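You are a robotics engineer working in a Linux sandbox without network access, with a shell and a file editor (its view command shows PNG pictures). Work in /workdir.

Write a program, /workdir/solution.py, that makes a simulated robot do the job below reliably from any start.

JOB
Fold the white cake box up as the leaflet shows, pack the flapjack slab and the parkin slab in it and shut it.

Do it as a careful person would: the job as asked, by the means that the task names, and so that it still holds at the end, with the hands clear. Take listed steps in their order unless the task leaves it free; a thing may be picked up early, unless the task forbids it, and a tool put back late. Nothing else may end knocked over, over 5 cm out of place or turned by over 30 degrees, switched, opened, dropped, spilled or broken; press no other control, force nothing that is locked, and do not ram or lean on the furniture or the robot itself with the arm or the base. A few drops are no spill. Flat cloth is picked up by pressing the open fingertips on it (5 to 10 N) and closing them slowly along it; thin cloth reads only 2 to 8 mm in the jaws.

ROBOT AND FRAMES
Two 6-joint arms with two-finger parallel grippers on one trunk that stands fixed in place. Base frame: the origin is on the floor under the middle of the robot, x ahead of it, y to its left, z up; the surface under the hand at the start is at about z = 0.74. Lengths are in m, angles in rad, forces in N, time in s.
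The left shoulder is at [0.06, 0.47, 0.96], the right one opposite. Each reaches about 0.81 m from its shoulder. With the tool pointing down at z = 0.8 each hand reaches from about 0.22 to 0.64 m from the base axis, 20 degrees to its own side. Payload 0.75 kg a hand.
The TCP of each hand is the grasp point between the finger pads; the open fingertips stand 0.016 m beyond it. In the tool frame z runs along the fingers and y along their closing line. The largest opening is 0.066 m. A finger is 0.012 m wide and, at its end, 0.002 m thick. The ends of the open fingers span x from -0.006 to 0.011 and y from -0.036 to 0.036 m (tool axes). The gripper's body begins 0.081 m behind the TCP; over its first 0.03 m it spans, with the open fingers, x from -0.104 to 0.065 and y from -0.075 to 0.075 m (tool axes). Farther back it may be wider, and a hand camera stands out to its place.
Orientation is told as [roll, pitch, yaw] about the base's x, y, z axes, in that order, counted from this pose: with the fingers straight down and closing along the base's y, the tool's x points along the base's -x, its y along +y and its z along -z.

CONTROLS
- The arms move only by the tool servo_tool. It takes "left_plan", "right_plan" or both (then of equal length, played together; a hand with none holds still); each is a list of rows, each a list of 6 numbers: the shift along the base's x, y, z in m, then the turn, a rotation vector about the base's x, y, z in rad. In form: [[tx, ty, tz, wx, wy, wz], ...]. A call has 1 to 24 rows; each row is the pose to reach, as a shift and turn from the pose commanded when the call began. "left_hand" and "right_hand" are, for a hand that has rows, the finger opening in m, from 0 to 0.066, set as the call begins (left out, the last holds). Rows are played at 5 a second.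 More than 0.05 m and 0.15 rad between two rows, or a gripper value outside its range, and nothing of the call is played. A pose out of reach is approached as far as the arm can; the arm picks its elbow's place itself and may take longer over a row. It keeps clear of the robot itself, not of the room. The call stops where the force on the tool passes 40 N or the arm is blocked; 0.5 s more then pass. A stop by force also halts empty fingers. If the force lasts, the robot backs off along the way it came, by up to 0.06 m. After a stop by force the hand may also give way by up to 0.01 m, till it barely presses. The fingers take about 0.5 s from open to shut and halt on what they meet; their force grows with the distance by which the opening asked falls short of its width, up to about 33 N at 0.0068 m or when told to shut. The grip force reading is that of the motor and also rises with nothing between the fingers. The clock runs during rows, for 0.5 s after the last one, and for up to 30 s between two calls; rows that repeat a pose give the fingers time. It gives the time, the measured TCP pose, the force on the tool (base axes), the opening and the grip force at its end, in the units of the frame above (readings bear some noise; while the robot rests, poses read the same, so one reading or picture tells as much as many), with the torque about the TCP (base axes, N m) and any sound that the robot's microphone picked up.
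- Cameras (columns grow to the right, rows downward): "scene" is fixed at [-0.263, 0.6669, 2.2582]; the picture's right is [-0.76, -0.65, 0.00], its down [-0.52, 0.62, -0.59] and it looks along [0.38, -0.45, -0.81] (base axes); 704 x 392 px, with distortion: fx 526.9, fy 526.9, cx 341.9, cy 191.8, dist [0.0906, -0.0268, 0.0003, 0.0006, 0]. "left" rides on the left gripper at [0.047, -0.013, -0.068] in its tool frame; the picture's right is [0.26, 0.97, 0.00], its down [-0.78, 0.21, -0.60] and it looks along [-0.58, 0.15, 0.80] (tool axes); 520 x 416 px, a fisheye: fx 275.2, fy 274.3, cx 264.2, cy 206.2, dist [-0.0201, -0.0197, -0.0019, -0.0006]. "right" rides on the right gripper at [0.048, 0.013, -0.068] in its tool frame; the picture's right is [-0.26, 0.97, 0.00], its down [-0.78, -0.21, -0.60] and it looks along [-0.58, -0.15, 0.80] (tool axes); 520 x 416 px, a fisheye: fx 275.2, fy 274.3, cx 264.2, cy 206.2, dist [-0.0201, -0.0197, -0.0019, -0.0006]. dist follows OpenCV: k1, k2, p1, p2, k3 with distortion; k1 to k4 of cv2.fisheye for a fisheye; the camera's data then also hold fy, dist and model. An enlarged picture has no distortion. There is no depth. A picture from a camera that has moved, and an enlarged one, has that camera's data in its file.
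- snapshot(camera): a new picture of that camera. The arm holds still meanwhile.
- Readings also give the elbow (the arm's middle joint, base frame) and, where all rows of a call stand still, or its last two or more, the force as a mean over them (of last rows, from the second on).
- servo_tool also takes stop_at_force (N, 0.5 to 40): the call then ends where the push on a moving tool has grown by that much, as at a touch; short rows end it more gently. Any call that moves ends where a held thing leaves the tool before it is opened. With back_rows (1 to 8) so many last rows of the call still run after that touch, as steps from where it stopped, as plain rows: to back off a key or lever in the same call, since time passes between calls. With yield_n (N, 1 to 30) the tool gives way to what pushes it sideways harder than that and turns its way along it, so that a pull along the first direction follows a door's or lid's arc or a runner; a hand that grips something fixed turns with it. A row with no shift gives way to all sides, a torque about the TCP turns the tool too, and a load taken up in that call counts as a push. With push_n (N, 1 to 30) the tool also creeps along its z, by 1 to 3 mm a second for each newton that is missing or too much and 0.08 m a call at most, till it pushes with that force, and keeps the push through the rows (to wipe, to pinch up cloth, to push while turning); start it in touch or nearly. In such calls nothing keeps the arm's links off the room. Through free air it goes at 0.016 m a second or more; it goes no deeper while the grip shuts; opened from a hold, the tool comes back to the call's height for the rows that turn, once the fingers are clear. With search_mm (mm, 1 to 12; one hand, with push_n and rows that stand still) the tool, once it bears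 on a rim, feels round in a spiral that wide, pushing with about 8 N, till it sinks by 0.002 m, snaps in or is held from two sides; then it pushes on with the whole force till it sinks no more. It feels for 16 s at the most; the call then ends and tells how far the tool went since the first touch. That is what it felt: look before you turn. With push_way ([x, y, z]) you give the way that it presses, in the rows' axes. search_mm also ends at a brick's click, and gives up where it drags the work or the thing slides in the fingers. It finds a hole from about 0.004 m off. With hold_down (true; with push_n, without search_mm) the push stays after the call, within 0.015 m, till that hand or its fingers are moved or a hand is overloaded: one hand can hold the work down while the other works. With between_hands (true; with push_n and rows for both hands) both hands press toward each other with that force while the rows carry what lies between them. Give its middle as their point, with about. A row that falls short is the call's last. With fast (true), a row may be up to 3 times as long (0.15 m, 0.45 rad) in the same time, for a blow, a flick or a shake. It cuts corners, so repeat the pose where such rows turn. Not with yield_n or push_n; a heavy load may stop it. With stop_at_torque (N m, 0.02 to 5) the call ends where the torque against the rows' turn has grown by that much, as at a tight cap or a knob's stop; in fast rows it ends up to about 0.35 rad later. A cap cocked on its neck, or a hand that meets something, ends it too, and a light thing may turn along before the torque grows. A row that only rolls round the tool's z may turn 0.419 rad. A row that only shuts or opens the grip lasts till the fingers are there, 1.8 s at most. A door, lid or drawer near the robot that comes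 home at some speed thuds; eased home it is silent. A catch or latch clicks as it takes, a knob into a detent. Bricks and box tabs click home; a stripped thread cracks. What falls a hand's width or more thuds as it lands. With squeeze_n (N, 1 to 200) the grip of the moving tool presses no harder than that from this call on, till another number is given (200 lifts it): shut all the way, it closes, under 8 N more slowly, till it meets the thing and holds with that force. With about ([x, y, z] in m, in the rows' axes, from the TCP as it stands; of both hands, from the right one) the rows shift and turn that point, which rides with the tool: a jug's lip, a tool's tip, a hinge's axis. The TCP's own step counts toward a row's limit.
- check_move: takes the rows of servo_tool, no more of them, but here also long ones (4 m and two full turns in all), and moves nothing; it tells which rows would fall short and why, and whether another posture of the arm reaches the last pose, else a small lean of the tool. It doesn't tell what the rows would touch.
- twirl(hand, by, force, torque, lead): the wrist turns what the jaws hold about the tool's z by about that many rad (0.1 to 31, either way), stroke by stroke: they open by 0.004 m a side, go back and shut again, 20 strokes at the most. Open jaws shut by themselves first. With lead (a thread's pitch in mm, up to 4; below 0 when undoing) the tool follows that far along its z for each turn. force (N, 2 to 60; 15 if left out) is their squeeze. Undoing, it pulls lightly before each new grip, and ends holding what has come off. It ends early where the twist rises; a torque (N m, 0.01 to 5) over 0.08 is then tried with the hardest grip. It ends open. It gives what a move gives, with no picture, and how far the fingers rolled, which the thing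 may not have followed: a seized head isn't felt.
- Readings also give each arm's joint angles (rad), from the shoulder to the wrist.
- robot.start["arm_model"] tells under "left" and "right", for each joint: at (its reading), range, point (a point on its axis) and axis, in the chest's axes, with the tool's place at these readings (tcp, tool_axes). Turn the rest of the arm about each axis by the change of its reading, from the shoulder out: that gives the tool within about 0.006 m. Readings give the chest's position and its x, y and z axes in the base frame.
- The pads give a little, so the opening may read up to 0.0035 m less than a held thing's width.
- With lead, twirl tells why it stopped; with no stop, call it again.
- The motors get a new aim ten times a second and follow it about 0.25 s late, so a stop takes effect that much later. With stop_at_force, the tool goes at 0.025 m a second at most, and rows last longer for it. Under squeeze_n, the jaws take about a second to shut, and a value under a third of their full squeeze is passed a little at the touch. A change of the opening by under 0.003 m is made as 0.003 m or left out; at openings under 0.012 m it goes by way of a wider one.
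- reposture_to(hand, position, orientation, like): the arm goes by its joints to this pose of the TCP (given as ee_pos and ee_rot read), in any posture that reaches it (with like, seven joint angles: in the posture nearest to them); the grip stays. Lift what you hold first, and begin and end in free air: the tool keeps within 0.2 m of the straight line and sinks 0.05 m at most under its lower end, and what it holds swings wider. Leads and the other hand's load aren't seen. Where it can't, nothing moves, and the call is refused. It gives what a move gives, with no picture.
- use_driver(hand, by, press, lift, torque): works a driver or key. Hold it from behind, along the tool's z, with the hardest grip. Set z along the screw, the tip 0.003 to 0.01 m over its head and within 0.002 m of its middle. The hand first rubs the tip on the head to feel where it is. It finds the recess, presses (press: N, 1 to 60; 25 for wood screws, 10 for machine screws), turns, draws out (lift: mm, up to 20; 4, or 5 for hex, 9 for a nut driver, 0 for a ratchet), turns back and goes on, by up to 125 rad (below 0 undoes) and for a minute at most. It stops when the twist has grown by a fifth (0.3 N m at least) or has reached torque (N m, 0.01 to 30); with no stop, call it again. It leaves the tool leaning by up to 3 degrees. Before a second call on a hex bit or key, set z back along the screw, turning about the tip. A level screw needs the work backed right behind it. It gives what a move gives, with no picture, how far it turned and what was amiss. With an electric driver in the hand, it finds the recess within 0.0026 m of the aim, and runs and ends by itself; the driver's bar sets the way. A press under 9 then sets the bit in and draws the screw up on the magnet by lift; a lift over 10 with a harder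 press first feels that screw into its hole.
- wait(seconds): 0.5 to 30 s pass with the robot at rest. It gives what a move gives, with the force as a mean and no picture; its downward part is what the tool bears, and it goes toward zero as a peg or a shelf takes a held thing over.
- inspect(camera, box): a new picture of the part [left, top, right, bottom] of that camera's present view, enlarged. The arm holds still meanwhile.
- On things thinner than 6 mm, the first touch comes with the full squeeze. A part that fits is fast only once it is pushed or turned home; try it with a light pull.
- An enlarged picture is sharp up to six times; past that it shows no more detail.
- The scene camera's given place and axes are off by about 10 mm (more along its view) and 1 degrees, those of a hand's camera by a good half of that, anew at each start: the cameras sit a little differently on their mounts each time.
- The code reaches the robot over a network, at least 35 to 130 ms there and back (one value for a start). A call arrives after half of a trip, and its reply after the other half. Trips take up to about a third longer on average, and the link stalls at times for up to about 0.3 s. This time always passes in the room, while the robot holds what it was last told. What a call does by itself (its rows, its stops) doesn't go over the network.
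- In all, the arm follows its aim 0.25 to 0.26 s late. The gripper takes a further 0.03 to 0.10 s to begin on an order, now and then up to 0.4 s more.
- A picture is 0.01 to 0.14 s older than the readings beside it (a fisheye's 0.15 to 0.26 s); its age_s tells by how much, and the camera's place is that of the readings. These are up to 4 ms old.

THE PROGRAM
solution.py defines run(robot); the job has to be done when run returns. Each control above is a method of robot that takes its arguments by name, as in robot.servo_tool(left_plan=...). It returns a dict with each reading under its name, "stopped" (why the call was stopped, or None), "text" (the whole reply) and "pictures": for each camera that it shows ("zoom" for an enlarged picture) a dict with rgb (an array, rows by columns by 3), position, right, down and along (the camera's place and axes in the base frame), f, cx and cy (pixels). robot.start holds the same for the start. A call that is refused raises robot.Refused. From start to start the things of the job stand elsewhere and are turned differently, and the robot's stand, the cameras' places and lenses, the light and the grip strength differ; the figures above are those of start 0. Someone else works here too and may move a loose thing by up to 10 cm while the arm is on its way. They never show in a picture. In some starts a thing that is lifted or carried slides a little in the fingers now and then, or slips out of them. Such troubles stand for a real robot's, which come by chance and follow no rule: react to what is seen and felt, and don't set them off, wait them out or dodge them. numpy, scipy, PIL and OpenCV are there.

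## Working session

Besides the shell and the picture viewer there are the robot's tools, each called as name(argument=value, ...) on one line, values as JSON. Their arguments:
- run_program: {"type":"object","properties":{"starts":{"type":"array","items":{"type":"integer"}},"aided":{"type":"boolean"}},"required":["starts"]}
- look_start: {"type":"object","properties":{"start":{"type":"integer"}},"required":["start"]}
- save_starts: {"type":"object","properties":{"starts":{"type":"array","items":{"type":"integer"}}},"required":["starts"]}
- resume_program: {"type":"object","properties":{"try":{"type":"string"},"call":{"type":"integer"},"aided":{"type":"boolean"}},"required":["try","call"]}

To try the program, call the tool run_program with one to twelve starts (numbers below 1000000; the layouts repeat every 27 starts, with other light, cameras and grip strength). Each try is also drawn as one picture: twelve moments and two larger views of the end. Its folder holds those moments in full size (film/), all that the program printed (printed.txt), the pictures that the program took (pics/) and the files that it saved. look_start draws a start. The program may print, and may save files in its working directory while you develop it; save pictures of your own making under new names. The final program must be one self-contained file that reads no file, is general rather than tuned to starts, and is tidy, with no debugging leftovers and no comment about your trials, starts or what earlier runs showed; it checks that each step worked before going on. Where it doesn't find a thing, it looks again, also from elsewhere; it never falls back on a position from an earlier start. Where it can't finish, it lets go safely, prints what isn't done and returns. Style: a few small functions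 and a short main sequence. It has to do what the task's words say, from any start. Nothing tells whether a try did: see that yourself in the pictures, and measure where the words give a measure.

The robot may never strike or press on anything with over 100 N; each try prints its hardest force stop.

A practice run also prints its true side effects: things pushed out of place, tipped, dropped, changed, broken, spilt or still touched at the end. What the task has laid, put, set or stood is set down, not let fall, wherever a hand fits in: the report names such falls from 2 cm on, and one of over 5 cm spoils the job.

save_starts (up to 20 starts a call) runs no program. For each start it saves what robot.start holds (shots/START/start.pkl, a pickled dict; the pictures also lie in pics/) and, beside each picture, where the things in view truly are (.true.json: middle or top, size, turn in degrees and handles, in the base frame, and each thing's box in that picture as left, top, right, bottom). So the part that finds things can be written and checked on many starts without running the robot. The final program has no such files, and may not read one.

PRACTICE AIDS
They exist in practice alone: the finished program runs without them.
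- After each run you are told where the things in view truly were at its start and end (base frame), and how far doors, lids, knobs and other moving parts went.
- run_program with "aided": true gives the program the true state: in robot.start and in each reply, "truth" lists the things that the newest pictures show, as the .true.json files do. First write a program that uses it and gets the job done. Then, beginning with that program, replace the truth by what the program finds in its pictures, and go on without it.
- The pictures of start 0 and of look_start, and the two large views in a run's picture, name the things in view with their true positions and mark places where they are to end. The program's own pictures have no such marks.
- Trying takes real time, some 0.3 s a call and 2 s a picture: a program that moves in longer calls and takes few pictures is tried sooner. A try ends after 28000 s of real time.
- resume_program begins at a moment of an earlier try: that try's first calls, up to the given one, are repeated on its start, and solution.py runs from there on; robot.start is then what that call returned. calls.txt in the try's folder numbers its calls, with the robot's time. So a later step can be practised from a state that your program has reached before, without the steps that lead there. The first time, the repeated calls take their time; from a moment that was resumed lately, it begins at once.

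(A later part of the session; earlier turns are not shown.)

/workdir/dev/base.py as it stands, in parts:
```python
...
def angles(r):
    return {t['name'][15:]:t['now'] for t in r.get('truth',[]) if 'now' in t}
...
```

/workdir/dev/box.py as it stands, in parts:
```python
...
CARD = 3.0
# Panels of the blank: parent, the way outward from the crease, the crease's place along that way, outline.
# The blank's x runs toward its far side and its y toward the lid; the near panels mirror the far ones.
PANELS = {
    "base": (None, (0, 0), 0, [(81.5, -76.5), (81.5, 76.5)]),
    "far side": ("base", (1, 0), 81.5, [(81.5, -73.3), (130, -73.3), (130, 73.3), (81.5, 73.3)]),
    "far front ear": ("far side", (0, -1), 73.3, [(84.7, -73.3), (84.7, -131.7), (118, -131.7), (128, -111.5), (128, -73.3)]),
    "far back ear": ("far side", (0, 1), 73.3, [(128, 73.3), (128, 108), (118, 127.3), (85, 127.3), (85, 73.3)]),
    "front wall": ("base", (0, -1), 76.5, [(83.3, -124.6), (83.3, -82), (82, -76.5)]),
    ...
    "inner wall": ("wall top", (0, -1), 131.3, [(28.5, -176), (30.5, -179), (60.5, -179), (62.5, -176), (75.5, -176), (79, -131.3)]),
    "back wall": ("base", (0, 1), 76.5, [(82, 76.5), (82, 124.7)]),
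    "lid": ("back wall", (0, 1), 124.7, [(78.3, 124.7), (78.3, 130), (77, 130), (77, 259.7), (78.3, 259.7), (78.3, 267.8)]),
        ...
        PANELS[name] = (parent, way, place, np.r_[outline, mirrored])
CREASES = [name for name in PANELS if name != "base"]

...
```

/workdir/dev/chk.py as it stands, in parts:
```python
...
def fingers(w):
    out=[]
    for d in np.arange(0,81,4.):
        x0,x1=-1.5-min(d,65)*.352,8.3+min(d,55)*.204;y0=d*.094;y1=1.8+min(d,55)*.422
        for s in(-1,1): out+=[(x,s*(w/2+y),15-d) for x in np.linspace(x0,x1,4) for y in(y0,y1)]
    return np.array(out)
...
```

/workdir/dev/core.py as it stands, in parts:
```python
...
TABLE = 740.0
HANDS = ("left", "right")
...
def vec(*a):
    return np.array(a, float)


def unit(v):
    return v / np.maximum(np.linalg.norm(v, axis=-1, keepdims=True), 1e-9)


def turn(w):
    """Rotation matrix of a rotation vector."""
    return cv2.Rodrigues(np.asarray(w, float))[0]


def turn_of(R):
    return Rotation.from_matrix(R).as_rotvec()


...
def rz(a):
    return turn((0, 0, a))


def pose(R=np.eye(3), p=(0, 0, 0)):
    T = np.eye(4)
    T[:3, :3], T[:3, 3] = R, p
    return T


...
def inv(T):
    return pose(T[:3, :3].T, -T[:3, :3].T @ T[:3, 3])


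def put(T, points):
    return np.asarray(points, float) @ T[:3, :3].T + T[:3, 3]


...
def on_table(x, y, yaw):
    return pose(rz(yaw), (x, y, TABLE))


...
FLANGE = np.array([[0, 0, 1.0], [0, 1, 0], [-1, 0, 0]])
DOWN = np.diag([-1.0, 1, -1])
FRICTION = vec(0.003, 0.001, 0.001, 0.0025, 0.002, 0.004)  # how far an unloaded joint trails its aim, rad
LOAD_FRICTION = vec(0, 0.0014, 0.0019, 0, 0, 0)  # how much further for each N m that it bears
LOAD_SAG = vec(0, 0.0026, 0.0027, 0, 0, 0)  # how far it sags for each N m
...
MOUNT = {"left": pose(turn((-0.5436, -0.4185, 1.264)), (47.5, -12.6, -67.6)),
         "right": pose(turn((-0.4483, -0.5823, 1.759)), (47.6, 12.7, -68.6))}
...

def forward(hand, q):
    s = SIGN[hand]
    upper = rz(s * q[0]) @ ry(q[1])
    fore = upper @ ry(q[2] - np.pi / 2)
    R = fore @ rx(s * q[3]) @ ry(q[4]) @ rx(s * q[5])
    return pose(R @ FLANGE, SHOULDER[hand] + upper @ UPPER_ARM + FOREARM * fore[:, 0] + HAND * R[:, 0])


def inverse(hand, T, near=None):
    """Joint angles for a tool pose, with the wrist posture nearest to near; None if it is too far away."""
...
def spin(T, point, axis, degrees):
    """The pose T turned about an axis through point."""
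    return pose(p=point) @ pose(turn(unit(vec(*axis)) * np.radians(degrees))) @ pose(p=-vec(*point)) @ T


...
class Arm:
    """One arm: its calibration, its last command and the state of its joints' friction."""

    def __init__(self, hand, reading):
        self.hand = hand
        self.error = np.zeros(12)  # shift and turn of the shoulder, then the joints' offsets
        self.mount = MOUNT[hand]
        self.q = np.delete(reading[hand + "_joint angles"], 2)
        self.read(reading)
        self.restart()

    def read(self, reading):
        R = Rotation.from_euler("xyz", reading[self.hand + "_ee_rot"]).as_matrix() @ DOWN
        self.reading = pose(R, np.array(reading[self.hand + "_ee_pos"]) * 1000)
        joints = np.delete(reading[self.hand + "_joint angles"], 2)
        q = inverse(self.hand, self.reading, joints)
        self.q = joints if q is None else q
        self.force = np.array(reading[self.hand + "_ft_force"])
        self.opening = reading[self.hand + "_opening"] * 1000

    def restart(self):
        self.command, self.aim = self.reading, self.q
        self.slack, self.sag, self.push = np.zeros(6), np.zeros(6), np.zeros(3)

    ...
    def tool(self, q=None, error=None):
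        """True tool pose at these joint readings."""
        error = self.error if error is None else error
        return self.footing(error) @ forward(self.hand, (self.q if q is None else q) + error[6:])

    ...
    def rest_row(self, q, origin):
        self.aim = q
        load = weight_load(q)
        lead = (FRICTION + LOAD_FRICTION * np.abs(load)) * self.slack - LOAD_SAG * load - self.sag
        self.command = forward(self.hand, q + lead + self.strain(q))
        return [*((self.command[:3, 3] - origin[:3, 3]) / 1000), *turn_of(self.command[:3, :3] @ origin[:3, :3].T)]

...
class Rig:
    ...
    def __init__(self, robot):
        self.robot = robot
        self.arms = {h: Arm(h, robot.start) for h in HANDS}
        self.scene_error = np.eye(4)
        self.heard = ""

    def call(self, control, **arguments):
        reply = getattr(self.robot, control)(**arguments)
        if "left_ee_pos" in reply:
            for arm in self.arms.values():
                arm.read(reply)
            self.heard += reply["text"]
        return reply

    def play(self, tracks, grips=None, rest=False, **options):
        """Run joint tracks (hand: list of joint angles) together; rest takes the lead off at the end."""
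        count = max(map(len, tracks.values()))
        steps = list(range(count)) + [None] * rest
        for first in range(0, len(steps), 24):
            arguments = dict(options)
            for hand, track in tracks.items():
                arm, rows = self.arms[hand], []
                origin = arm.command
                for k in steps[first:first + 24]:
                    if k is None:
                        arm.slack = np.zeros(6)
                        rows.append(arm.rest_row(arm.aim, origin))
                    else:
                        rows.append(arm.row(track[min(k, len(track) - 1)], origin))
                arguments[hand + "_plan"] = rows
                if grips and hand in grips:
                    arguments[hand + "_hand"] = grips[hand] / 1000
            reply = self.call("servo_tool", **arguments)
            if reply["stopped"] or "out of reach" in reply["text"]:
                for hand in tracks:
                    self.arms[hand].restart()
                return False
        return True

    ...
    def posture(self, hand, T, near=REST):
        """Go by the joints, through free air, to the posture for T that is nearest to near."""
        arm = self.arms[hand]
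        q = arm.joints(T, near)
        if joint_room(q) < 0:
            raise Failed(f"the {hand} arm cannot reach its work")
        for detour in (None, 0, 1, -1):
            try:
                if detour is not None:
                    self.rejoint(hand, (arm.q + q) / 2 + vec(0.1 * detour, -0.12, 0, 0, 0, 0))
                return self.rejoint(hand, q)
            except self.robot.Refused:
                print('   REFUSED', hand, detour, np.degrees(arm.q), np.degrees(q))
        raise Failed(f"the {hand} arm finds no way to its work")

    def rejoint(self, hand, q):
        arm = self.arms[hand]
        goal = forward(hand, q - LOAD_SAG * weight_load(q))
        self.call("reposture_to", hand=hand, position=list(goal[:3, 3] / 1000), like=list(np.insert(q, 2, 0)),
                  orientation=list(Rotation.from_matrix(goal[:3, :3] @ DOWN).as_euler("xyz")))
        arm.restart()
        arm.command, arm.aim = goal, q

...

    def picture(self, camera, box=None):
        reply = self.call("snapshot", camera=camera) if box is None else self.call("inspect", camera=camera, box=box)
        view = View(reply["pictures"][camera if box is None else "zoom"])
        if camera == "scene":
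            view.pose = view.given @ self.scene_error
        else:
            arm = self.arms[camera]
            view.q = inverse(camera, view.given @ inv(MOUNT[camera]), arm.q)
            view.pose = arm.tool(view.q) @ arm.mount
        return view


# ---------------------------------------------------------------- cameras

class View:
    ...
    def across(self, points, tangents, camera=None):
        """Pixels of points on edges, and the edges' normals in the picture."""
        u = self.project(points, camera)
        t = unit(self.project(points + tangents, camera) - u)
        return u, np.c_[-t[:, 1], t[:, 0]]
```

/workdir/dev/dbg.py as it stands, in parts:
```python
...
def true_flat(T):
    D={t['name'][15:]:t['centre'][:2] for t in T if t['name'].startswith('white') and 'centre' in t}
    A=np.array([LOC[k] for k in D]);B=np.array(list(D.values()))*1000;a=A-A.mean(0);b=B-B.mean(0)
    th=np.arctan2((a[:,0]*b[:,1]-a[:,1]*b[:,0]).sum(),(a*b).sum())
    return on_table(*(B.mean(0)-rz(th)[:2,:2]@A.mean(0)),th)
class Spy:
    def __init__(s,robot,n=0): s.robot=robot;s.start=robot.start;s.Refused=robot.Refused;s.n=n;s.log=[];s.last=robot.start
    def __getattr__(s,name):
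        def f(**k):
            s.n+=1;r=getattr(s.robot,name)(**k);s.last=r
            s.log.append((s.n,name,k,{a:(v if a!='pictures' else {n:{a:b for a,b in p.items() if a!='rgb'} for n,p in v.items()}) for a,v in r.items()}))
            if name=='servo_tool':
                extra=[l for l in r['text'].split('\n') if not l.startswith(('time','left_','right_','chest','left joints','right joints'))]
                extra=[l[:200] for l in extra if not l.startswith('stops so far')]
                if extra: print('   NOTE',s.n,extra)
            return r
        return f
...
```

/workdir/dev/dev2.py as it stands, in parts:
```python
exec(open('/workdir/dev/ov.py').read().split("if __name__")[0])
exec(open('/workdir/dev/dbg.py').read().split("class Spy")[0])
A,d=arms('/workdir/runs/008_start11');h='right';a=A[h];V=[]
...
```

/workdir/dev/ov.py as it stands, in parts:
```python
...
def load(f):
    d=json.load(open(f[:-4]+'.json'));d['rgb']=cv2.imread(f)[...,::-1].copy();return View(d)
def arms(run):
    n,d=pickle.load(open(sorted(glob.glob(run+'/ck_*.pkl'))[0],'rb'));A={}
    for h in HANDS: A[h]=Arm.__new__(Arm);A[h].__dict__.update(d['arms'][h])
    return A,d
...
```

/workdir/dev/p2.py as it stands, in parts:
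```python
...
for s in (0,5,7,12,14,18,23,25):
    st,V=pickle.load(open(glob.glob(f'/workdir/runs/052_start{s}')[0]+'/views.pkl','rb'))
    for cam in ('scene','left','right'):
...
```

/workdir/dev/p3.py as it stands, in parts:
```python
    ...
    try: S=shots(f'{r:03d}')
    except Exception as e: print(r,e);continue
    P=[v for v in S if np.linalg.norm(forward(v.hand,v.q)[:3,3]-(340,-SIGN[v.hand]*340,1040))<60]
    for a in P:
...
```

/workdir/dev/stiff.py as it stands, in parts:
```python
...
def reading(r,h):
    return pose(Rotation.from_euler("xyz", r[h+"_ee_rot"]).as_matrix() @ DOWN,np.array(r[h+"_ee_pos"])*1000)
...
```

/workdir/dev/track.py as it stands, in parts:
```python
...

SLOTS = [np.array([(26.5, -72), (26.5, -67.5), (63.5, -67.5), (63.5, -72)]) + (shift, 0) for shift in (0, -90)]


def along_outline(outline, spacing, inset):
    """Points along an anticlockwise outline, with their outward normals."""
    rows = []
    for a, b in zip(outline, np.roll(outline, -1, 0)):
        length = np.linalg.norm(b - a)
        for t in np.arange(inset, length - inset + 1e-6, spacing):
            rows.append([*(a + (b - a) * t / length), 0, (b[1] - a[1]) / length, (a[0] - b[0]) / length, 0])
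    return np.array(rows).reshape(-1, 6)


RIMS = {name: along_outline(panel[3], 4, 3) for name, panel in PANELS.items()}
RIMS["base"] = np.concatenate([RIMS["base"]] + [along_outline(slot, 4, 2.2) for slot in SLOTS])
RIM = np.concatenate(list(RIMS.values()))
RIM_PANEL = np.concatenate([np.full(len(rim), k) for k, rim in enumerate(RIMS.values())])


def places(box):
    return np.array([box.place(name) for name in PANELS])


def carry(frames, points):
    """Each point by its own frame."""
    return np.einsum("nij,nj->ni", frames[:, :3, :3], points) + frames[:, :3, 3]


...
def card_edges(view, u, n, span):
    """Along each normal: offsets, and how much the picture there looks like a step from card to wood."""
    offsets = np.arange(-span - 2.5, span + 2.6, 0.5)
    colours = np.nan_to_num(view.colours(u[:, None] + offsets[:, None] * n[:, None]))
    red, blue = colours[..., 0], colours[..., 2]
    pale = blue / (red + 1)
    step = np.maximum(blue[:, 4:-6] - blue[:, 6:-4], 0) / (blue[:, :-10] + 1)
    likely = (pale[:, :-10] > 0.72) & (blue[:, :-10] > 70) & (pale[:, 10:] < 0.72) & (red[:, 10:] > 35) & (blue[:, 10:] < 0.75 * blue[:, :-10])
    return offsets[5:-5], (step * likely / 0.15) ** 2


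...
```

View /tmp/m.png

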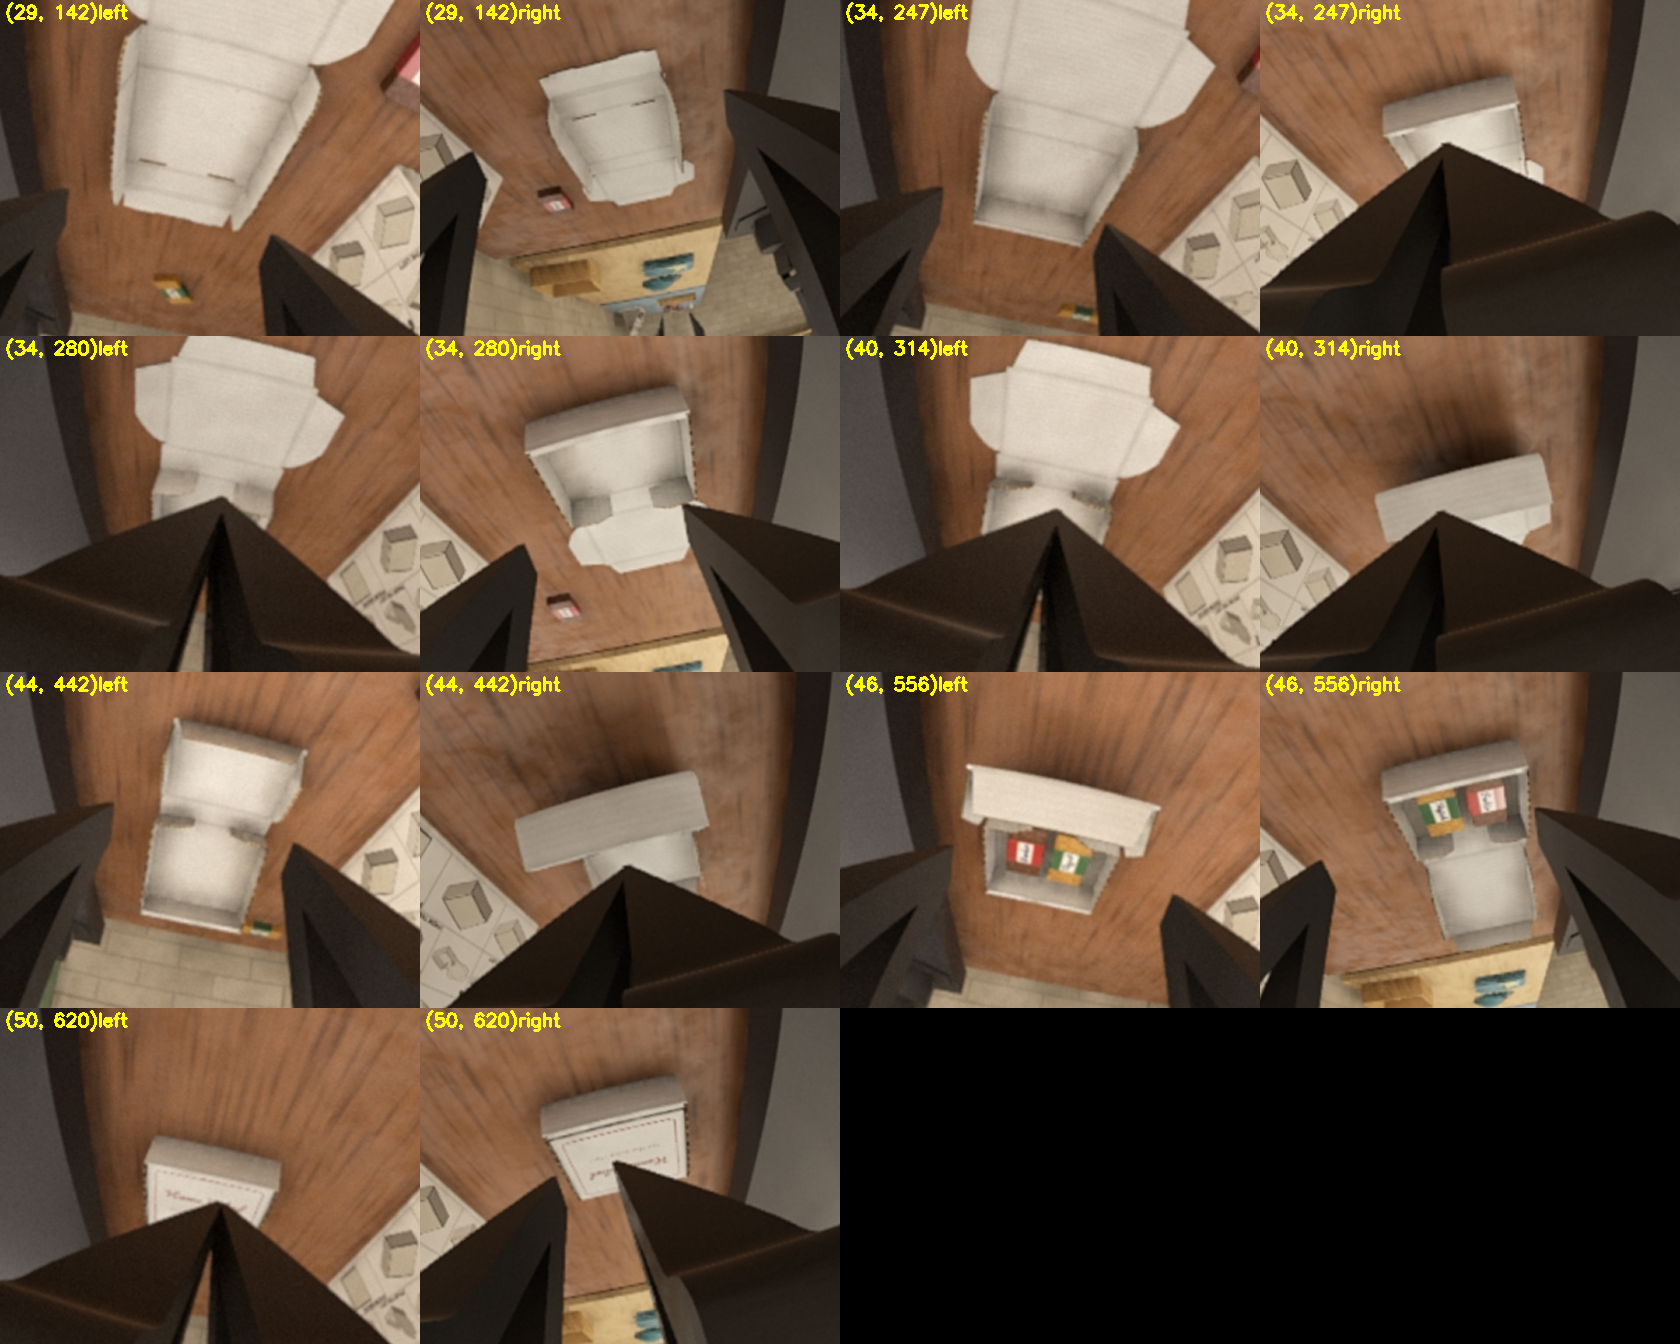

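```bash
mkdir -p /workdir/f; cd /workdir/f
python3 - <<'E'
s=open('../dev/core.py').read()
s=s[:s.index('# ---------------------------------------------------------------- cameras')].rstrip()+'\n'
def rep(a,b):
    global s
    assert s.count(a)==1,a
    s=s.replace(a,b)
rep('''    def __init__(self, hand, reading):
        self.hand = hand
''','''    def __init__(self, name, reading):
        self.name = self.hand = name  # what the robot calls it, and the side on which the program takes it to be
        self.mirror = np.eye(4)  # takes the program's world to the robot's
''')
rep('''        self.mount = MOUNT[hand]
        self.q = np.delete(reading[hand + "_joint angles"], 2)
''','''        self.mount, self.white, self.clear = MOUNT[name], None, 1.0  # its camera's place, white and unhidden pixels
''')
rep('''        R = Rotation.from_euler("xyz", reading[self.hand + "_ee_rot"]).as_matrix() @ DOWN
        self.reading = pose(R, np.array(reading[self.hand + "_ee_pos"]) * 1000)
        joints = np.delete(reading[self.hand + "_joint angles"], 2)
        q = inverse(self.hand, self.reading, joints)
        self.q = joints if q is None else q
        self.force = np.array(reading[self.hand + "_ft_force"])
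        self.opening = reading[self.hand + "_opening"] * 1000

    def restart(self):
        self.command, self.aim = self.reading, self.q
''','''        R = Rotation.from_euler("xyz", reading[self.name + "_ee_rot"]).as_matrix() @ DOWN
        joints = np.delete(reading[self.name + "_joint angles"], 2)
        q = inverse(self.name, pose(R, np.array(reading[self.name + "_ee_pos"]) * 1000), joints)
        self.q = joints if q is None else q
        self.force = put(self.mirror, reading[self.name + "_ft_force"])
        self.opening = reading[self.name + "_opening"] * 1000

    def reflect(self):
        self.hand, self.mirror, self.mount = other(self.hand), MIRROR, MIRROR @ self.mount
        self.error = self.error * (1, -1, 1, -1, 1, -1, 1, 1, 1, 1, 1, 1)

    def restart(self):
        self.command, self.aim = forward(self.name, self.q), self.q
''')
rep("self.command = forward(self.hand, q + lead","self.command = forward(self.name, q + lead")
rep('''        self.scene_error = np.eye(4)
        self.heard = ""
''','''        self.heard = ""

    def reflect(self):
        """From now on, see and move everything in a mirror that swaps left and right."""
        for arm in self.arms.values():
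            arm.reflect()
        self.arms = {arm.hand: arm for arm in self.arms.values()}
''')
rep('arguments[hand + "_plan"]','arguments[arm.name + "_plan"]');rep('arguments[hand + "_hand"]','arguments[arm.name + "_hand"]')
rep("""                print('   REFUSED', hand, detour, np.degrees(arm.q), np.degrees(q))
""","                continue\n")
rep('goal = forward(hand, q - LOAD','goal = forward(arm.name, q - LOAD');rep('"reposture_to", hand=hand,','"reposture_to", hand=arm.name,')
s=s[:s.index('    def picture(')]+'''    def picture(self, hand):
        arm = self.arms[hand]
        return View(arm, self.call("snapshot", camera=arm.name)["pictures"][arm.name])
'''
rep('''def forward(hand, q):''','''def other(hand):
    return HANDS[hand == HANDS[0]]


def forward(hand, q):''')
rep('''DOWN = np.diag([-1.0, 1, -1])
''','''DOWN = np.diag([-1.0, 1, -1])
MIRROR = np.diag([1.0, -1, 1, 1])
''')
open('a_core.py','w').write(s)
s=open('../dev/box.py').read()
rep('"base": (None, (0, 0), 0,','"base": (None, (0, -1), -76.5,');rep('"back wall": ("base", (0, 1)','"back wall": (None, (0, 1)')
rep('''# The blank's x runs toward its far side and its y toward the lid; the near panels mirror the far ones.
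''','''# The blank's x runs toward its far side and its y toward the lid; the near panels mirror the far ones.
# The crease between the base and the back wall lies on the table, and those two panels' angles count from it.
''')
s=s[:s.index('CREASES =')]+'''SLOTS = [np.array([(26.5, -72), (26.5, -67.5), (63.5, -67.5), (63.5, -72)]) + (shift, 0) for shift in (0, -90)]


class Box:
    """Where the blank lies on the table and how far each crease is folded (degrees)."""

    def __init__(self, spot, angles=None):
        self.spot, self.angles = vec(*spot), angles or dict.fromkeys(PANELS, 0.0)
        self.pose = on_table(*self.spot)

    def at(self, *spot):
        return Box(spot, self.angles)

    def folded(self, angles):
        return Box(self.spot, {**self.angles, **angles})

    def place(self, name):
        """Takes a panel's points from the flat blank to where they are now."""
        if name is None:
            return self.pose
        parent, (x, y), place, _ = PANELS[name]
        return self.place(parent) @ spin(np.eye(4), (x * place, y * place, CARD / 2), (y, -x, 0), self.angles[name])
'''
open('b_box.py','w').write(s)
s=open('a_core.py').read()
rep('''    return pose(rz(yaw), (x, y, TABLE))''','''    return pose(rz(np.radians(yaw)), (x, y, TABLE))''')
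open('a_core.py','w').write(s)
E
cat > c_see.py <<'E'


# ---------------------------------------------------------------- pictures

def table_grid(x, y, cell, height=0.0):
    """Points on or over the table between the limits x and y; rows run along y."""
    return np.stack(np.broadcast_arrays(*np.meshgrid(np.arange(*x, cell), np.arange(*y, cell)), TABLE + height), -1)


def sample(image, pixels, order=1):
    """An image's values at these pixels; zero outside it."""
    if image.ndim == 3:
        return np.stack([sample(image[..., k], pixels) for k in range(3)], -1)
    return map_coordinates(image, [pixels[..., 1], pixels[..., 0]], order=order)


def ramp(value, low, high):
    return np.clip((value - low) / (high - low), 0, 1)


class View:
    """A picture of a hand's fisheye camera, its colours balanced on the white card."""

    def __init__(self, arm, data):
        given = pose(np.array([data["right"], data["down"], data["along"]]).T, np.array(data["position"]) * 1000)
        self.arm, self.q = arm, inverse(arm.name, given @ inv(MOUNT[arm.name]), arm.q)
        self.focal, self.centre, self.dist = vec(data["f"], data["fy"]), vec(data["cx"], data["cy"]), data["dist"]
        self.rgb = cv2.GaussianBlur(np.asarray(data["rgb"], np.float32), (0, 0), 0.7)
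        if arm.white is None:
            seen = sample(self.rgb, self.project(table_grid((200, 560), (-350, 350), 5))).reshape(-1, 3)
            white = np.median(seen[seen[:, 2] >= np.percentile(seen[:, 2], 88)], 0)
            arm.white = np.float32(white / white.max())
        self.rgb /= arm.white
        self.tint = np.log((self.rgb[..., 2] + 2) / (self.rgb[..., 0] + 2))

    def camera(self, error=None):
        return self.arm.tool(self.q, error) @ self.arm.mount

    def cardness(self):
        """For each pixel: 1 for card, -1 for wood, 0 for what is too dark to tell or hidden by the fingers."""
        card, wood = ramp(self.tint, -0.2, -0.12), ramp(self.tint, -0.22, -0.32)
        return (card * ramp(self.rgb[..., 2], 60, 110) - wood * ramp(self.rgb[..., 0], 40, 70)) * self.arm.clear

    def project(self, points, camera=None):
        Q = put(inv(self.camera() if camera is None else camera), points)
        r = np.hypot(Q[..., 0], Q[..., 1])
        a = np.minimum(np.arctan2(r, Q[..., 2]), 1.35)
        bent = a * np.polyval([*self.dist[::-1], 1], a * a)
        return Q[..., :2] * (bent / np.maximum(r, 1e-9))[..., None] * self.focal + self.centre

    def across(self, points, tangents, camera):
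        """Pixels of points on edges, and the edges' normals in the picture."""
        u = self.project(points, camera)
        t = unit(self.project(points + tangents, camera) - u)
        return u, np.c_[-t[:, 1], t[:, 0]]


FINGER_EDGES = np.array([[18.27, 22.32, -33.87], [8.33, 1.77, 14.8], [8.33, 0, 14.8], [-1.53, -0.07, 14.8], [-24.26, 6.09, -49.71]])
MOUNT_SPREAD = vec(6, 6, 6, 0.007, 0.007, 0.007)


def find_mount(arm, views):
    """Find the hand camera's true place on the gripper from the outline of the open fingers."""
    points, tangents = [], []
    for s in (-1, 1):
        V = (FINGER_EDGES + (0, arm.opening / 2, 0)) * (1, s, 1)
        for a, ts in ((0, np.linspace(0.1, 0.95, 14)), (2, np.linspace(0.25, 0.75, 4)), (3, np.linspace(0.05, 0.85, 16))):
            points += [V[a] + (V[a + 1] - V[a]) * t for t in ts]
            tangents += [unit(V[a + 1] - V[a]) * s] * len(ts)
    brightest, x = np.max([v.rgb.max(2) for v in views], 0), np.zeros(6)

    def camera(x):
        return pose(turn(x[3:]) @ MOUNT[arm.name][:3, :3], MOUNT[arm.name][:3, 3] + x[:3])

    def miss(x):
        return ((views[0].project(points, camera(x)) - found) * n).sum(1)[good]

    for span in (40, 30, 16, 8, 4, 3):
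        u, n = views[0].across(np.array(points), np.array(tangents), camera(x))
        offsets = np.arange(-span - 1, span + 1.1, 0.5)
        light = sample(brightest, u[:, None] + offsets[:, None] * n[:, None])
        score = (light[:, 4:] - light[:, :-4]) * (light[:, :-4] < 0.7 * light[:, 4:]) * (np.minimum.accumulate(light, 1)[:, :-4] < 85)
        weight = score ** 2 * (np.abs(np.arange(score.shape[1]) - score.argmax(1)[:, None]) < 4)
        found, good = u + (weight @ offsets[2:-2] / (weight.sum(1) + 1e-9))[:, None] * n, score.max(1) > 20
        x = least_squares(lambda x: np.r_[miss(x), x / MOUNT_SPREAD * span / 8], x, x_scale=MOUNT_SPREAD, loss="cauchy",
                          f_scale=span / 5, max_nfev=12).x
    arm.mount = camera(x)
    arm.clear = cv2.erode(np.float32(brightest > 95), np.ones((5, 5)))
    return np.sum(np.abs(miss(x)) < 0.7) / len(points)


# ---------------------------------------------------------------- finding the box

def along_outline(outline, spacing, inset):
    """Points along an anticlockwise outline, with their outward normals."""
    rows = []
    for a, b in zip(outline, np.roll(outline, -1, 0)):
        length = np.linalg.norm(b - a)
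        for t in np.arange(inset, length - inset + 1e-6, spacing):
            rows.append([*(a + (b - a) * t / length), 0, (b[1] - a[1]) / length, (a[0] - b[0]) / length, 0])
    return np.array(rows).reshape(-1, 6)


FACES = [(name, along_outline(outline, 10, 0)[:, :3] + (0, 0, CARD / 2), solid) for name, outline, solid in
         [("base", PANELS["base"][3], 1)] + [("base", slot, 0) for slot in SLOTS] + [(n, p[3], 1) for n, p in PANELS.items()][1:]]
RIMS = [along_outline(panel[3], 4, 3) for panel in PANELS.values()]
RIMS[0] = np.concatenate(RIMS[:1] + [along_outline(slot, 4, 2.2) for slot in SLOTS])
RIM, RIM_PANEL = np.concatenate(RIMS), np.concatenate([np.full(len(rim), k) for k, rim in enumerate(RIMS)])
CELL = 5
GROUND = table_grid((50, 750), (-600, 600), CELL)


def shadow(box, shape, project):
    """Which pixels the card covers under a projection."""
    mask = np.zeros(shape[:2], np.uint8)
    for name, outline, solid in FACES:
        cv2.fillPoly(mask, [np.int32(project(put(box.place(name), outline)) * 8)], solid, shift=3)
    return mask


def search(box, views, turns, reach, play=0):
    """Shift and turn the box to where it best covers the card in the views, each of which may be off by play."""
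    def onto_ground(points):
        drop = (eye[2] - TABLE) / np.maximum(eye[2] - points[:, 2:], 30)
        return ((eye + (points - eye) * drop) - GROUND[0, 0])[:, :2] / CELL

    maps = [(view.camera()[:3, 3], sample(view.cardness(), view.project(GROUND))) for view in views]
    cells, results = reach // CELL, []
    for angle in turns:
        trial, total = box.at(*(box.spot + (0, 0, angle))), 0
        for eye, cardness in maps:
            mask = shadow(trial, GROUND.shape, onto_ground)
            pattern = 1.5 * np.float32(mask) - 0.5 * cv2.dilate(mask, np.ones((9, 9)))
            score = cv2.matchTemplate(np.float32(np.pad(cardness, cells)), np.float32(pattern), cv2.TM_CCORR)
            total = total + cv2.dilate(score, np.ones((2 * play // CELL + 1,) * 2))
        total = cv2.GaussianBlur(total, (0, 0), play / CELL + 0.3)
        row, column = np.unravel_index(total.argmax(), total.shape)
        results.append((total.max(), trial.spot + ((column - cells) * CELL, (row - cells) * CELL, 0)))
    return box.at(*max(results, key=lambda r: r[0])[1])


def places(box):
    return np.array([box.place(name) for name in PANELS])


def carry(frames, points):
    """Each point by its own frame."""
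    return np.einsum("nij,nj->ni", frames[:, :3, :3], points) + frames[:, :3, 3]


def silhouette(view, box, camera):
    """The rim points that should stand against the table: index, flat point, pixel and outward normal."""
    frames = places(box)
    eye = np.array([put(inv(T), camera[:3, 3]) for T in frames])[RIM_PANEL]
    points = RIM[:, :3].copy()
    points[:, 2] = CARD * ((eye[:, 2] > CARD / 2) != (((eye - points) * RIM[:, 3:]).sum(1) > 0))
    frames = frames[RIM_PANEL]
    here = carry(frames, points)
    u, n = view.across(here, carry(frames, points + np.cross((0, 0, 1), RIM[:, 3:])) - here, camera)
    n *= np.sign(((view.project(carry(frames, points + RIM[:, 3:]), camera) - u) * n).sum(1))[:, None]
    free = (1 - shadow(box, view.rgb.shape, lambda p: view.project(p, camera))) * view.arm.clear
    keep = sample(free, u[:, None] + vec(2, 4, 6)[:, None] * n[:, None], 0).all(1) & (unit(put(inv(camera), here))[:, 2] > 0.45)
    return np.flatnonzero(keep), points[keep], u[keep], n[keep]


def card_edges(view, u, n, span):
    """Along each normal: offsets, and how much the picture there looks like a step from card to wood."""
    offsets = np.arange(-span - 2.5, span + 2.6, 0.5)
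    pixels = u[:, None] + offsets[:, None] * n[:, None]
    blue, cardness = sample(view.rgb[..., 2], pixels), sample(view.cardness(), pixels)
    step = np.maximum(blue[:, 4:-6] - blue[:, 6:-4], 0) / (blue[:, :-10] + 1)
    return offsets[5:-5], (step * (cardness[:, :-10] > 0.1) * (cardness[:, 10:] < -0.1) / 0.15) ** 2


def align(model, views, spread, blurs):
    """Fit model(x) -> (box, camera poses) to the card's edges in the views; spread is how far x may be from zero.
    Gives x, and for each view the share of the box's outline that was found."""
    x = np.zeros(len(spread))
    for blur in blurs:
        box, cameras = model(x)
        trials = [(places(b), c) for b, c in (model(x + d) for d in np.diag(spread * 0.01))]
        slopes, edges = [], []
        for k, view in enumerate(views):
            index, points, u, n = silhouette(view, box, cameras[k])
            slopes.append(np.array([((view.project(carry(f[RIM_PANEL[index]], points), c[k]) - u) * n).sum(1) for f, c in trials]).T * 100)
            offsets, likely = card_edges(view, u, n, np.ceil(3 * blur + 1))
            edges.append(likely / np.maximum(likely.sum(1, keepdims=True), 2))
        J, likely, change = np.concatenate(slopes), np.concatenate(edges), np.zeros(len(x))
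        for _ in range(6):
            chance = likely * np.exp(-0.5 * ((offsets - (J @ change)[:, None]) / blur) ** 2)
            total = chance.sum(1)
            weight, target = total / (total + 0.05), chance @ offsets / (total + 1e-9)
            trust = J.T * weight / (1.5 * blur) ** 2
            change = np.linalg.solve(trust @ J + np.eye(len(x)), trust @ target - x / spread)
        x = x + change * spread
    return x, [part.sum() / (len(part) + 10) for part in np.split(weight > 0.5, np.cumsum([len(e) for e in edges])[:-1])]


ARM_SPREAD = np.r_[8, 8, 4, np.radians([0.7, 0.7, 0.7, 1, 1, 1, 3, 3, 1.5])]


def calibrate(arms, views, box):
    """Fit both arms' errors and the flat blank's place to the views together."""
    def model(x):
        return box.at(*(box.spot + x[:3])), [view.camera(x[3:].reshape(2, -1)[arms.index(view.arm)]) for view in views]

    x, found = align(model, views, np.r_[40, 40, 8, ARM_SPREAD, ARM_SPREAD], (24, 18, 13, 9, 6, 4, 2.5, 1.5, 1, 1))
    return model(x)[0], x[3:].reshape(2, -1), found
E
cat > lib.py <<'E'
import sys,pickle,glob,os,json,time
for m in ('a_core','b_box','c_see'): exec(open(f'/workdir/f/{m}.py').read())
np.set_printoptions(precision=1,suppress=True,linewidth=200)
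exec(open('/workdir/dev/dbg.py').read().split('class Spy')[0].replace(',th)\n',',np.degrees(th))\n'))
def spot_of(T): return vec(*T[:2,3],np.degrees(np.arctan2(T[1,0],T[0,0])))
def overlay(v,box,s=1.0,text=''):
    im=cv2.resize(np.uint8(np.clip(v.rgb[...,::-1],0,255)),None,fx=s,fy=s,interpolation=cv2.INTER_CUBIC).copy();idx,p,u,n=silhouette(v,box,v.camera())
    for a in u: cv2.circle(im,tuple(np.int32(((a+.5)*s-.5)*8)),7,(255,0,0),-1,cv2.LINE_AA,3)
    cv2.putText(im,text,(5,18),0,.6,(0,255,255),2);return im
def sheet(ims,cols):
    ims=list(ims)+[ims[0]*0]*(-len(ims)%cols);cv2.imwrite('/tmp/m.png',np.vstack([np.hstack(ims[i:i+cols]) for i in range(0,len(ims),cols)]))
def load52(s):
    st,V=pickle.load(open(glob.glob(f'/workdir/runs/052_start{s}')[0]+'/views.pkl','rb'));A={h:Arm(h,st) for h in HANDS};out=[]
    for tag,c,pic,q,truth,op in V:
        if c=='scene': continue
        A[c].q=q;A[c].opening=op;v=View(A[c],pic);v.tag=tag;v.truth=truth;out.append(v)
    return st,A,out
E
cat > t0.py <<'E'
from lib import *
for s in (0,5,7,12,14,18,23,25):
    st,A,V=load52(s);C=[v for v in V if isinstance(v.tag,int)];tr=spot_of(true_flat(st['truth']));t=time.time()
    m=[find_mount(A[h],[v for v in C if v.arm is A[h]]) for h in HANDS]
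    b=search(Box((380,0,0)),C,range(0,360,10),250,25);t1=time.time()
    b2,e,f=calibrate(list(A.values()),C,b)
    print(s,np.round(m,2).tolist(),tr,'coarse',b.spot-tr,'fine',b2.spot-tr,(np.array(f)*100).astype(int),'t %.0f %.0f'%(t1-t,time.time()-t1))
    pickle.dump((b2.spot,e),open(f'/tmp/cal{s}.pkl','wb'))
E
python3 t0.py
```

```text
0 [1.0, 1.0] [ 318.9 -126.3  -30.9] coarse [ -3.9  -3.7 360.9] fine [  4.8  -0.2 360.2] [95 75 78 79 92 74 93 94 83 93 90 92 93 87 85 87] t 3 2
5 [1.0, 0.59] [473.2 -15.1  -8.2] coarse [ -3.2   5.1 358.2] fine [ 14.   -2.8 359.7] [96 94 93 93 93 92 93 95 96 95 93 95 95 92 94 95] t 3 2
7 [0.69, 0.57] [ 325.9  154.5 -158. ] coarse [  4.1  -4.5 358. ] fine [  2.1   0.3 359.8] [86 93 93 91 92 79 88 84 80 75 68 72 79 68 92 90] t 3 2
12 [1.0, 0.94] [405.1 -85.4  41.7] coarse [-0.1  5.4 -1.7] fine [-0.7 -1.4  0.2] [81 92 88 93 94 78 90 86 86 78 68 85 90 73 93 93] t 3 3
14 [1.0, 1.0] [431.3  35.8 108.4] coarse [3.7 9.2 1.6] fine [-3.7 -1.3 -0.2] [82 85 79 91 91 69 93 89 80 91 86 91 94 73 94 81] t 3 2
18 [1.0, 1.0] [ 440.8 -113.    64.9] coarse [ 4.2 -7.  -4.9] fine [-4.4 -0.2 -0.1] [73 80 73 83 86 52 87 78 75 80 65 84 86 69 91 77] t 3 3
23 [1.0, 0.99] [316.4 -16.1 -26.6] coarse [ -6.4   1.1 356.6] fine [  7.6  -2.2 360. ] [90 89 87 93 91 89 91 94 90 93 95 91 91 89 91 92] t 3 2
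25 [1.0, 1.0] [ 316.5   56.7 -159.6] coarse [ -6.5  23.3 359.6] fine [  5.7  -6.7 359.6] [88 94 94 92 94 90 90 80 96 80 86 89 92 79 93 93] t 3 2
```

```bash
cd /workdir/f; cat > t1.py <<'E'
from lib import *
ims=[]
for s in (0,5,7,12,14,18,23,25):
    st,A,V=load52(s);C=[v for v in V if isinstance(v.tag,int)]
    sp,e=pickle.load(open(f'/tmp/cal{s}.pkl','rb'))
    for h,x in zip(HANDS,e):
        a=Arm(h,st);W=[v for v in C if v.arm is A[h]];m=find_mount(A[h],W);D=inv(MOUNT[h])@A[h].mount
        print(s,h[0],'%.3f'%np.abs(a.q-np.delete(st[h+'_joint angles'],2)).max(),A[h].mount[:3,3]-MOUNT[h][:3,3],np.degrees(turn_of(D[:3,:3])),'| err',x[:3],np.degrees(x[3:]),'w %.1f'%A[h].opening,W[0].focal[0],W[0].rgb.shape[:2])
        if m<.8:
            b=np.max([v.rgb for v in W],0);im=np.uint8(np.clip(b[...,::-1]*1.5,0,255)).copy()
            for sg in (-1,1):
                P=(FINGER_EDGES+(0,A[h].opening/2,0))*(1,sg,1)
                for p,q in zip(P,P[1:]):
                    for t in np.linspace(0,1,12): cv2.circle(im,tuple(np.int32(W[0].project(p+(q-p)*t,A[h].mount)*8)),8,(255,0,0),-1,cv2.LINE_AA,3)
            ims.append(im)
sheet(ims,3)
E
rm /tmp/m.png; python3 t1.py
```

```text
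0 l 0.002 [-6.2 -1.   0.6] [ 0.1 -0.3 -0.3] | err [ 2.6 -0.9 -3.3] [ 0.2 -0.6 -0.   0.   0.2 -0.1 -0.6  0.5  2.5] w 65.9 275.2 (416, 520)
0 r 0.002 [-2.5 -3.1  8. ] [-0.2  0.2 -0.7] | err [-3.   0.9  2.3] [ 0.2 -0.1  0.4  0.7  1.3 -0.7 -4.4 -1.1  3.6] w 65.9 275.2 (416, 520)
5 l 0.002 [-9.9  7.   5.7] [ 0.2 -0.6  0.6] | err [-3.7 -2.5 -5. ] [ 0.5 -0.4 -0.4  0.9  0.  -0.4 -2.6 -4.5  2.3] w 66.0 275.2 (416, 520)
5 r 0.001 [-1.5  2.1 -6.4] [ 0.4 -0.  -0.2] | err [ 5.4  2.3 -6. ] [-0.3 -0.5 -0.1 -0.3  0.1 -0.4 -0.7  0.1 -3.5] w 66.0 275.2 (416, 520)
7 l 0.002 [-1.6  2.1 -2. ] [-0.9 -0.   0.2] | err [-3.8  0.8  0.2] [ 0.   0.5 -0.1  0.2  0.  -0.4 -1.7 -1.   0.4] w 66.0 275.2 (416, 520)
7 r 0.003 [-4.5 -1.   3.8] [ 0.1  0.4 -0.2] | err [ 5.  -1.3 -3. ] [ 0.4  0.4 -0.5 -1.  -0.2 -0.7  3.6  3.4 -0.9] w 66.0 275.2 (416, 520)
12 l 0.003 [-5.8  4.8  2.9] [-0.8  0.4  0.2] | err [4.1 0.4 0.5] [-0.6  0.7  0.5 -0.9  0.6 -0.7  3.2  2.4  0. ] w 65.9 275.2 (416, 520)
12 r 0.001 [ 7.  -4.1 -0. ] [ 0.9 -0.1  0.1] | err [-3.8  0.3 -4.2] [ 0.4  0.1  0.  -0.  -0.4  0.5 -1.3 -0.6 -0.8] w 65.9 275.2 (416, 520)
14 l 0.001 [  1.   -3.3 -15.7] [-0.   0.1  0.3] | err [ 0.1  4.  -2.6] [-0.4 -0.1  0.2 -0.6 -0.   0.5  3.2 -0.3  0.1] w 65.9 275.2 (416, 520)
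14 r 0.001 [ 0.8  3.  -0.1] [-0.1 -0.3  0.2] | err [-3.5 -2.5 -2.9] [ 0.5  0.1  0.1  0.1  0.3  0.  -0.7 -0.7 -1.8] w 65.9 275.2 (416, 520)
18 l 0.002 [11.   2.7 -9.8] [ 0.3  0.5 -0.3] | err [-0.6 -0.1  2.2] [-0.2  0.2 -0.2  0.3  1.1 -0.7 -2.1  0.6 -0.1] w 66.1 275.2 (416, 520)
18 r 0.003 [-6.9  3.4 12.7] [0.2 0.  0.4] | err [ 0.4  0.6 -3.4] [ 0.3  0.5  0.1  0.1 -0.1 -0.2 -1.5  1.7 -1.5] w 66.1 275.2 (416, 520)
23 l 0.002 [-2.5 -2.4  4.4] [-0.5  0.7 -0.1] | err [ 4.  -1.7 -0.7] [-0.2 -0.3  0.4 -0.9  0.4 -0.4  3.2 -0.3 -4.8] w 65.9 275.2 (416, 520)
23 r 0.001 [ 0.8 -1.3 -4.5] [-0.5  0.5  0. ] | err [-2.5  0.4 -1.5] [ 0.4  0.7 -0.1 -0.1  0.1 -0.4 -1.  -2.1 -0.6] w 65.9 275.2 (416, 520)
25 l 0.003 [3.8 3.5 4.7] [ 0.4  0.1 -0.1] | err [ 2.6 -2.6 -1.5] [-0.6  0.1  0.1 -0.1  0.3 -0.1  1.7 -1.7  3.2] w 66.0 275.2 (416, 520)
25 r 0.002 [ 6.9 -4.4 -1.8] [-0.4 -0.2  0.6] | err [-2.1  0.4 -1.6] [-0.2  0.1  0.1  0.2 -0.2 -0.2 -3.4  0.1  1.2] w 66.0 275.2 (416, 520)
```

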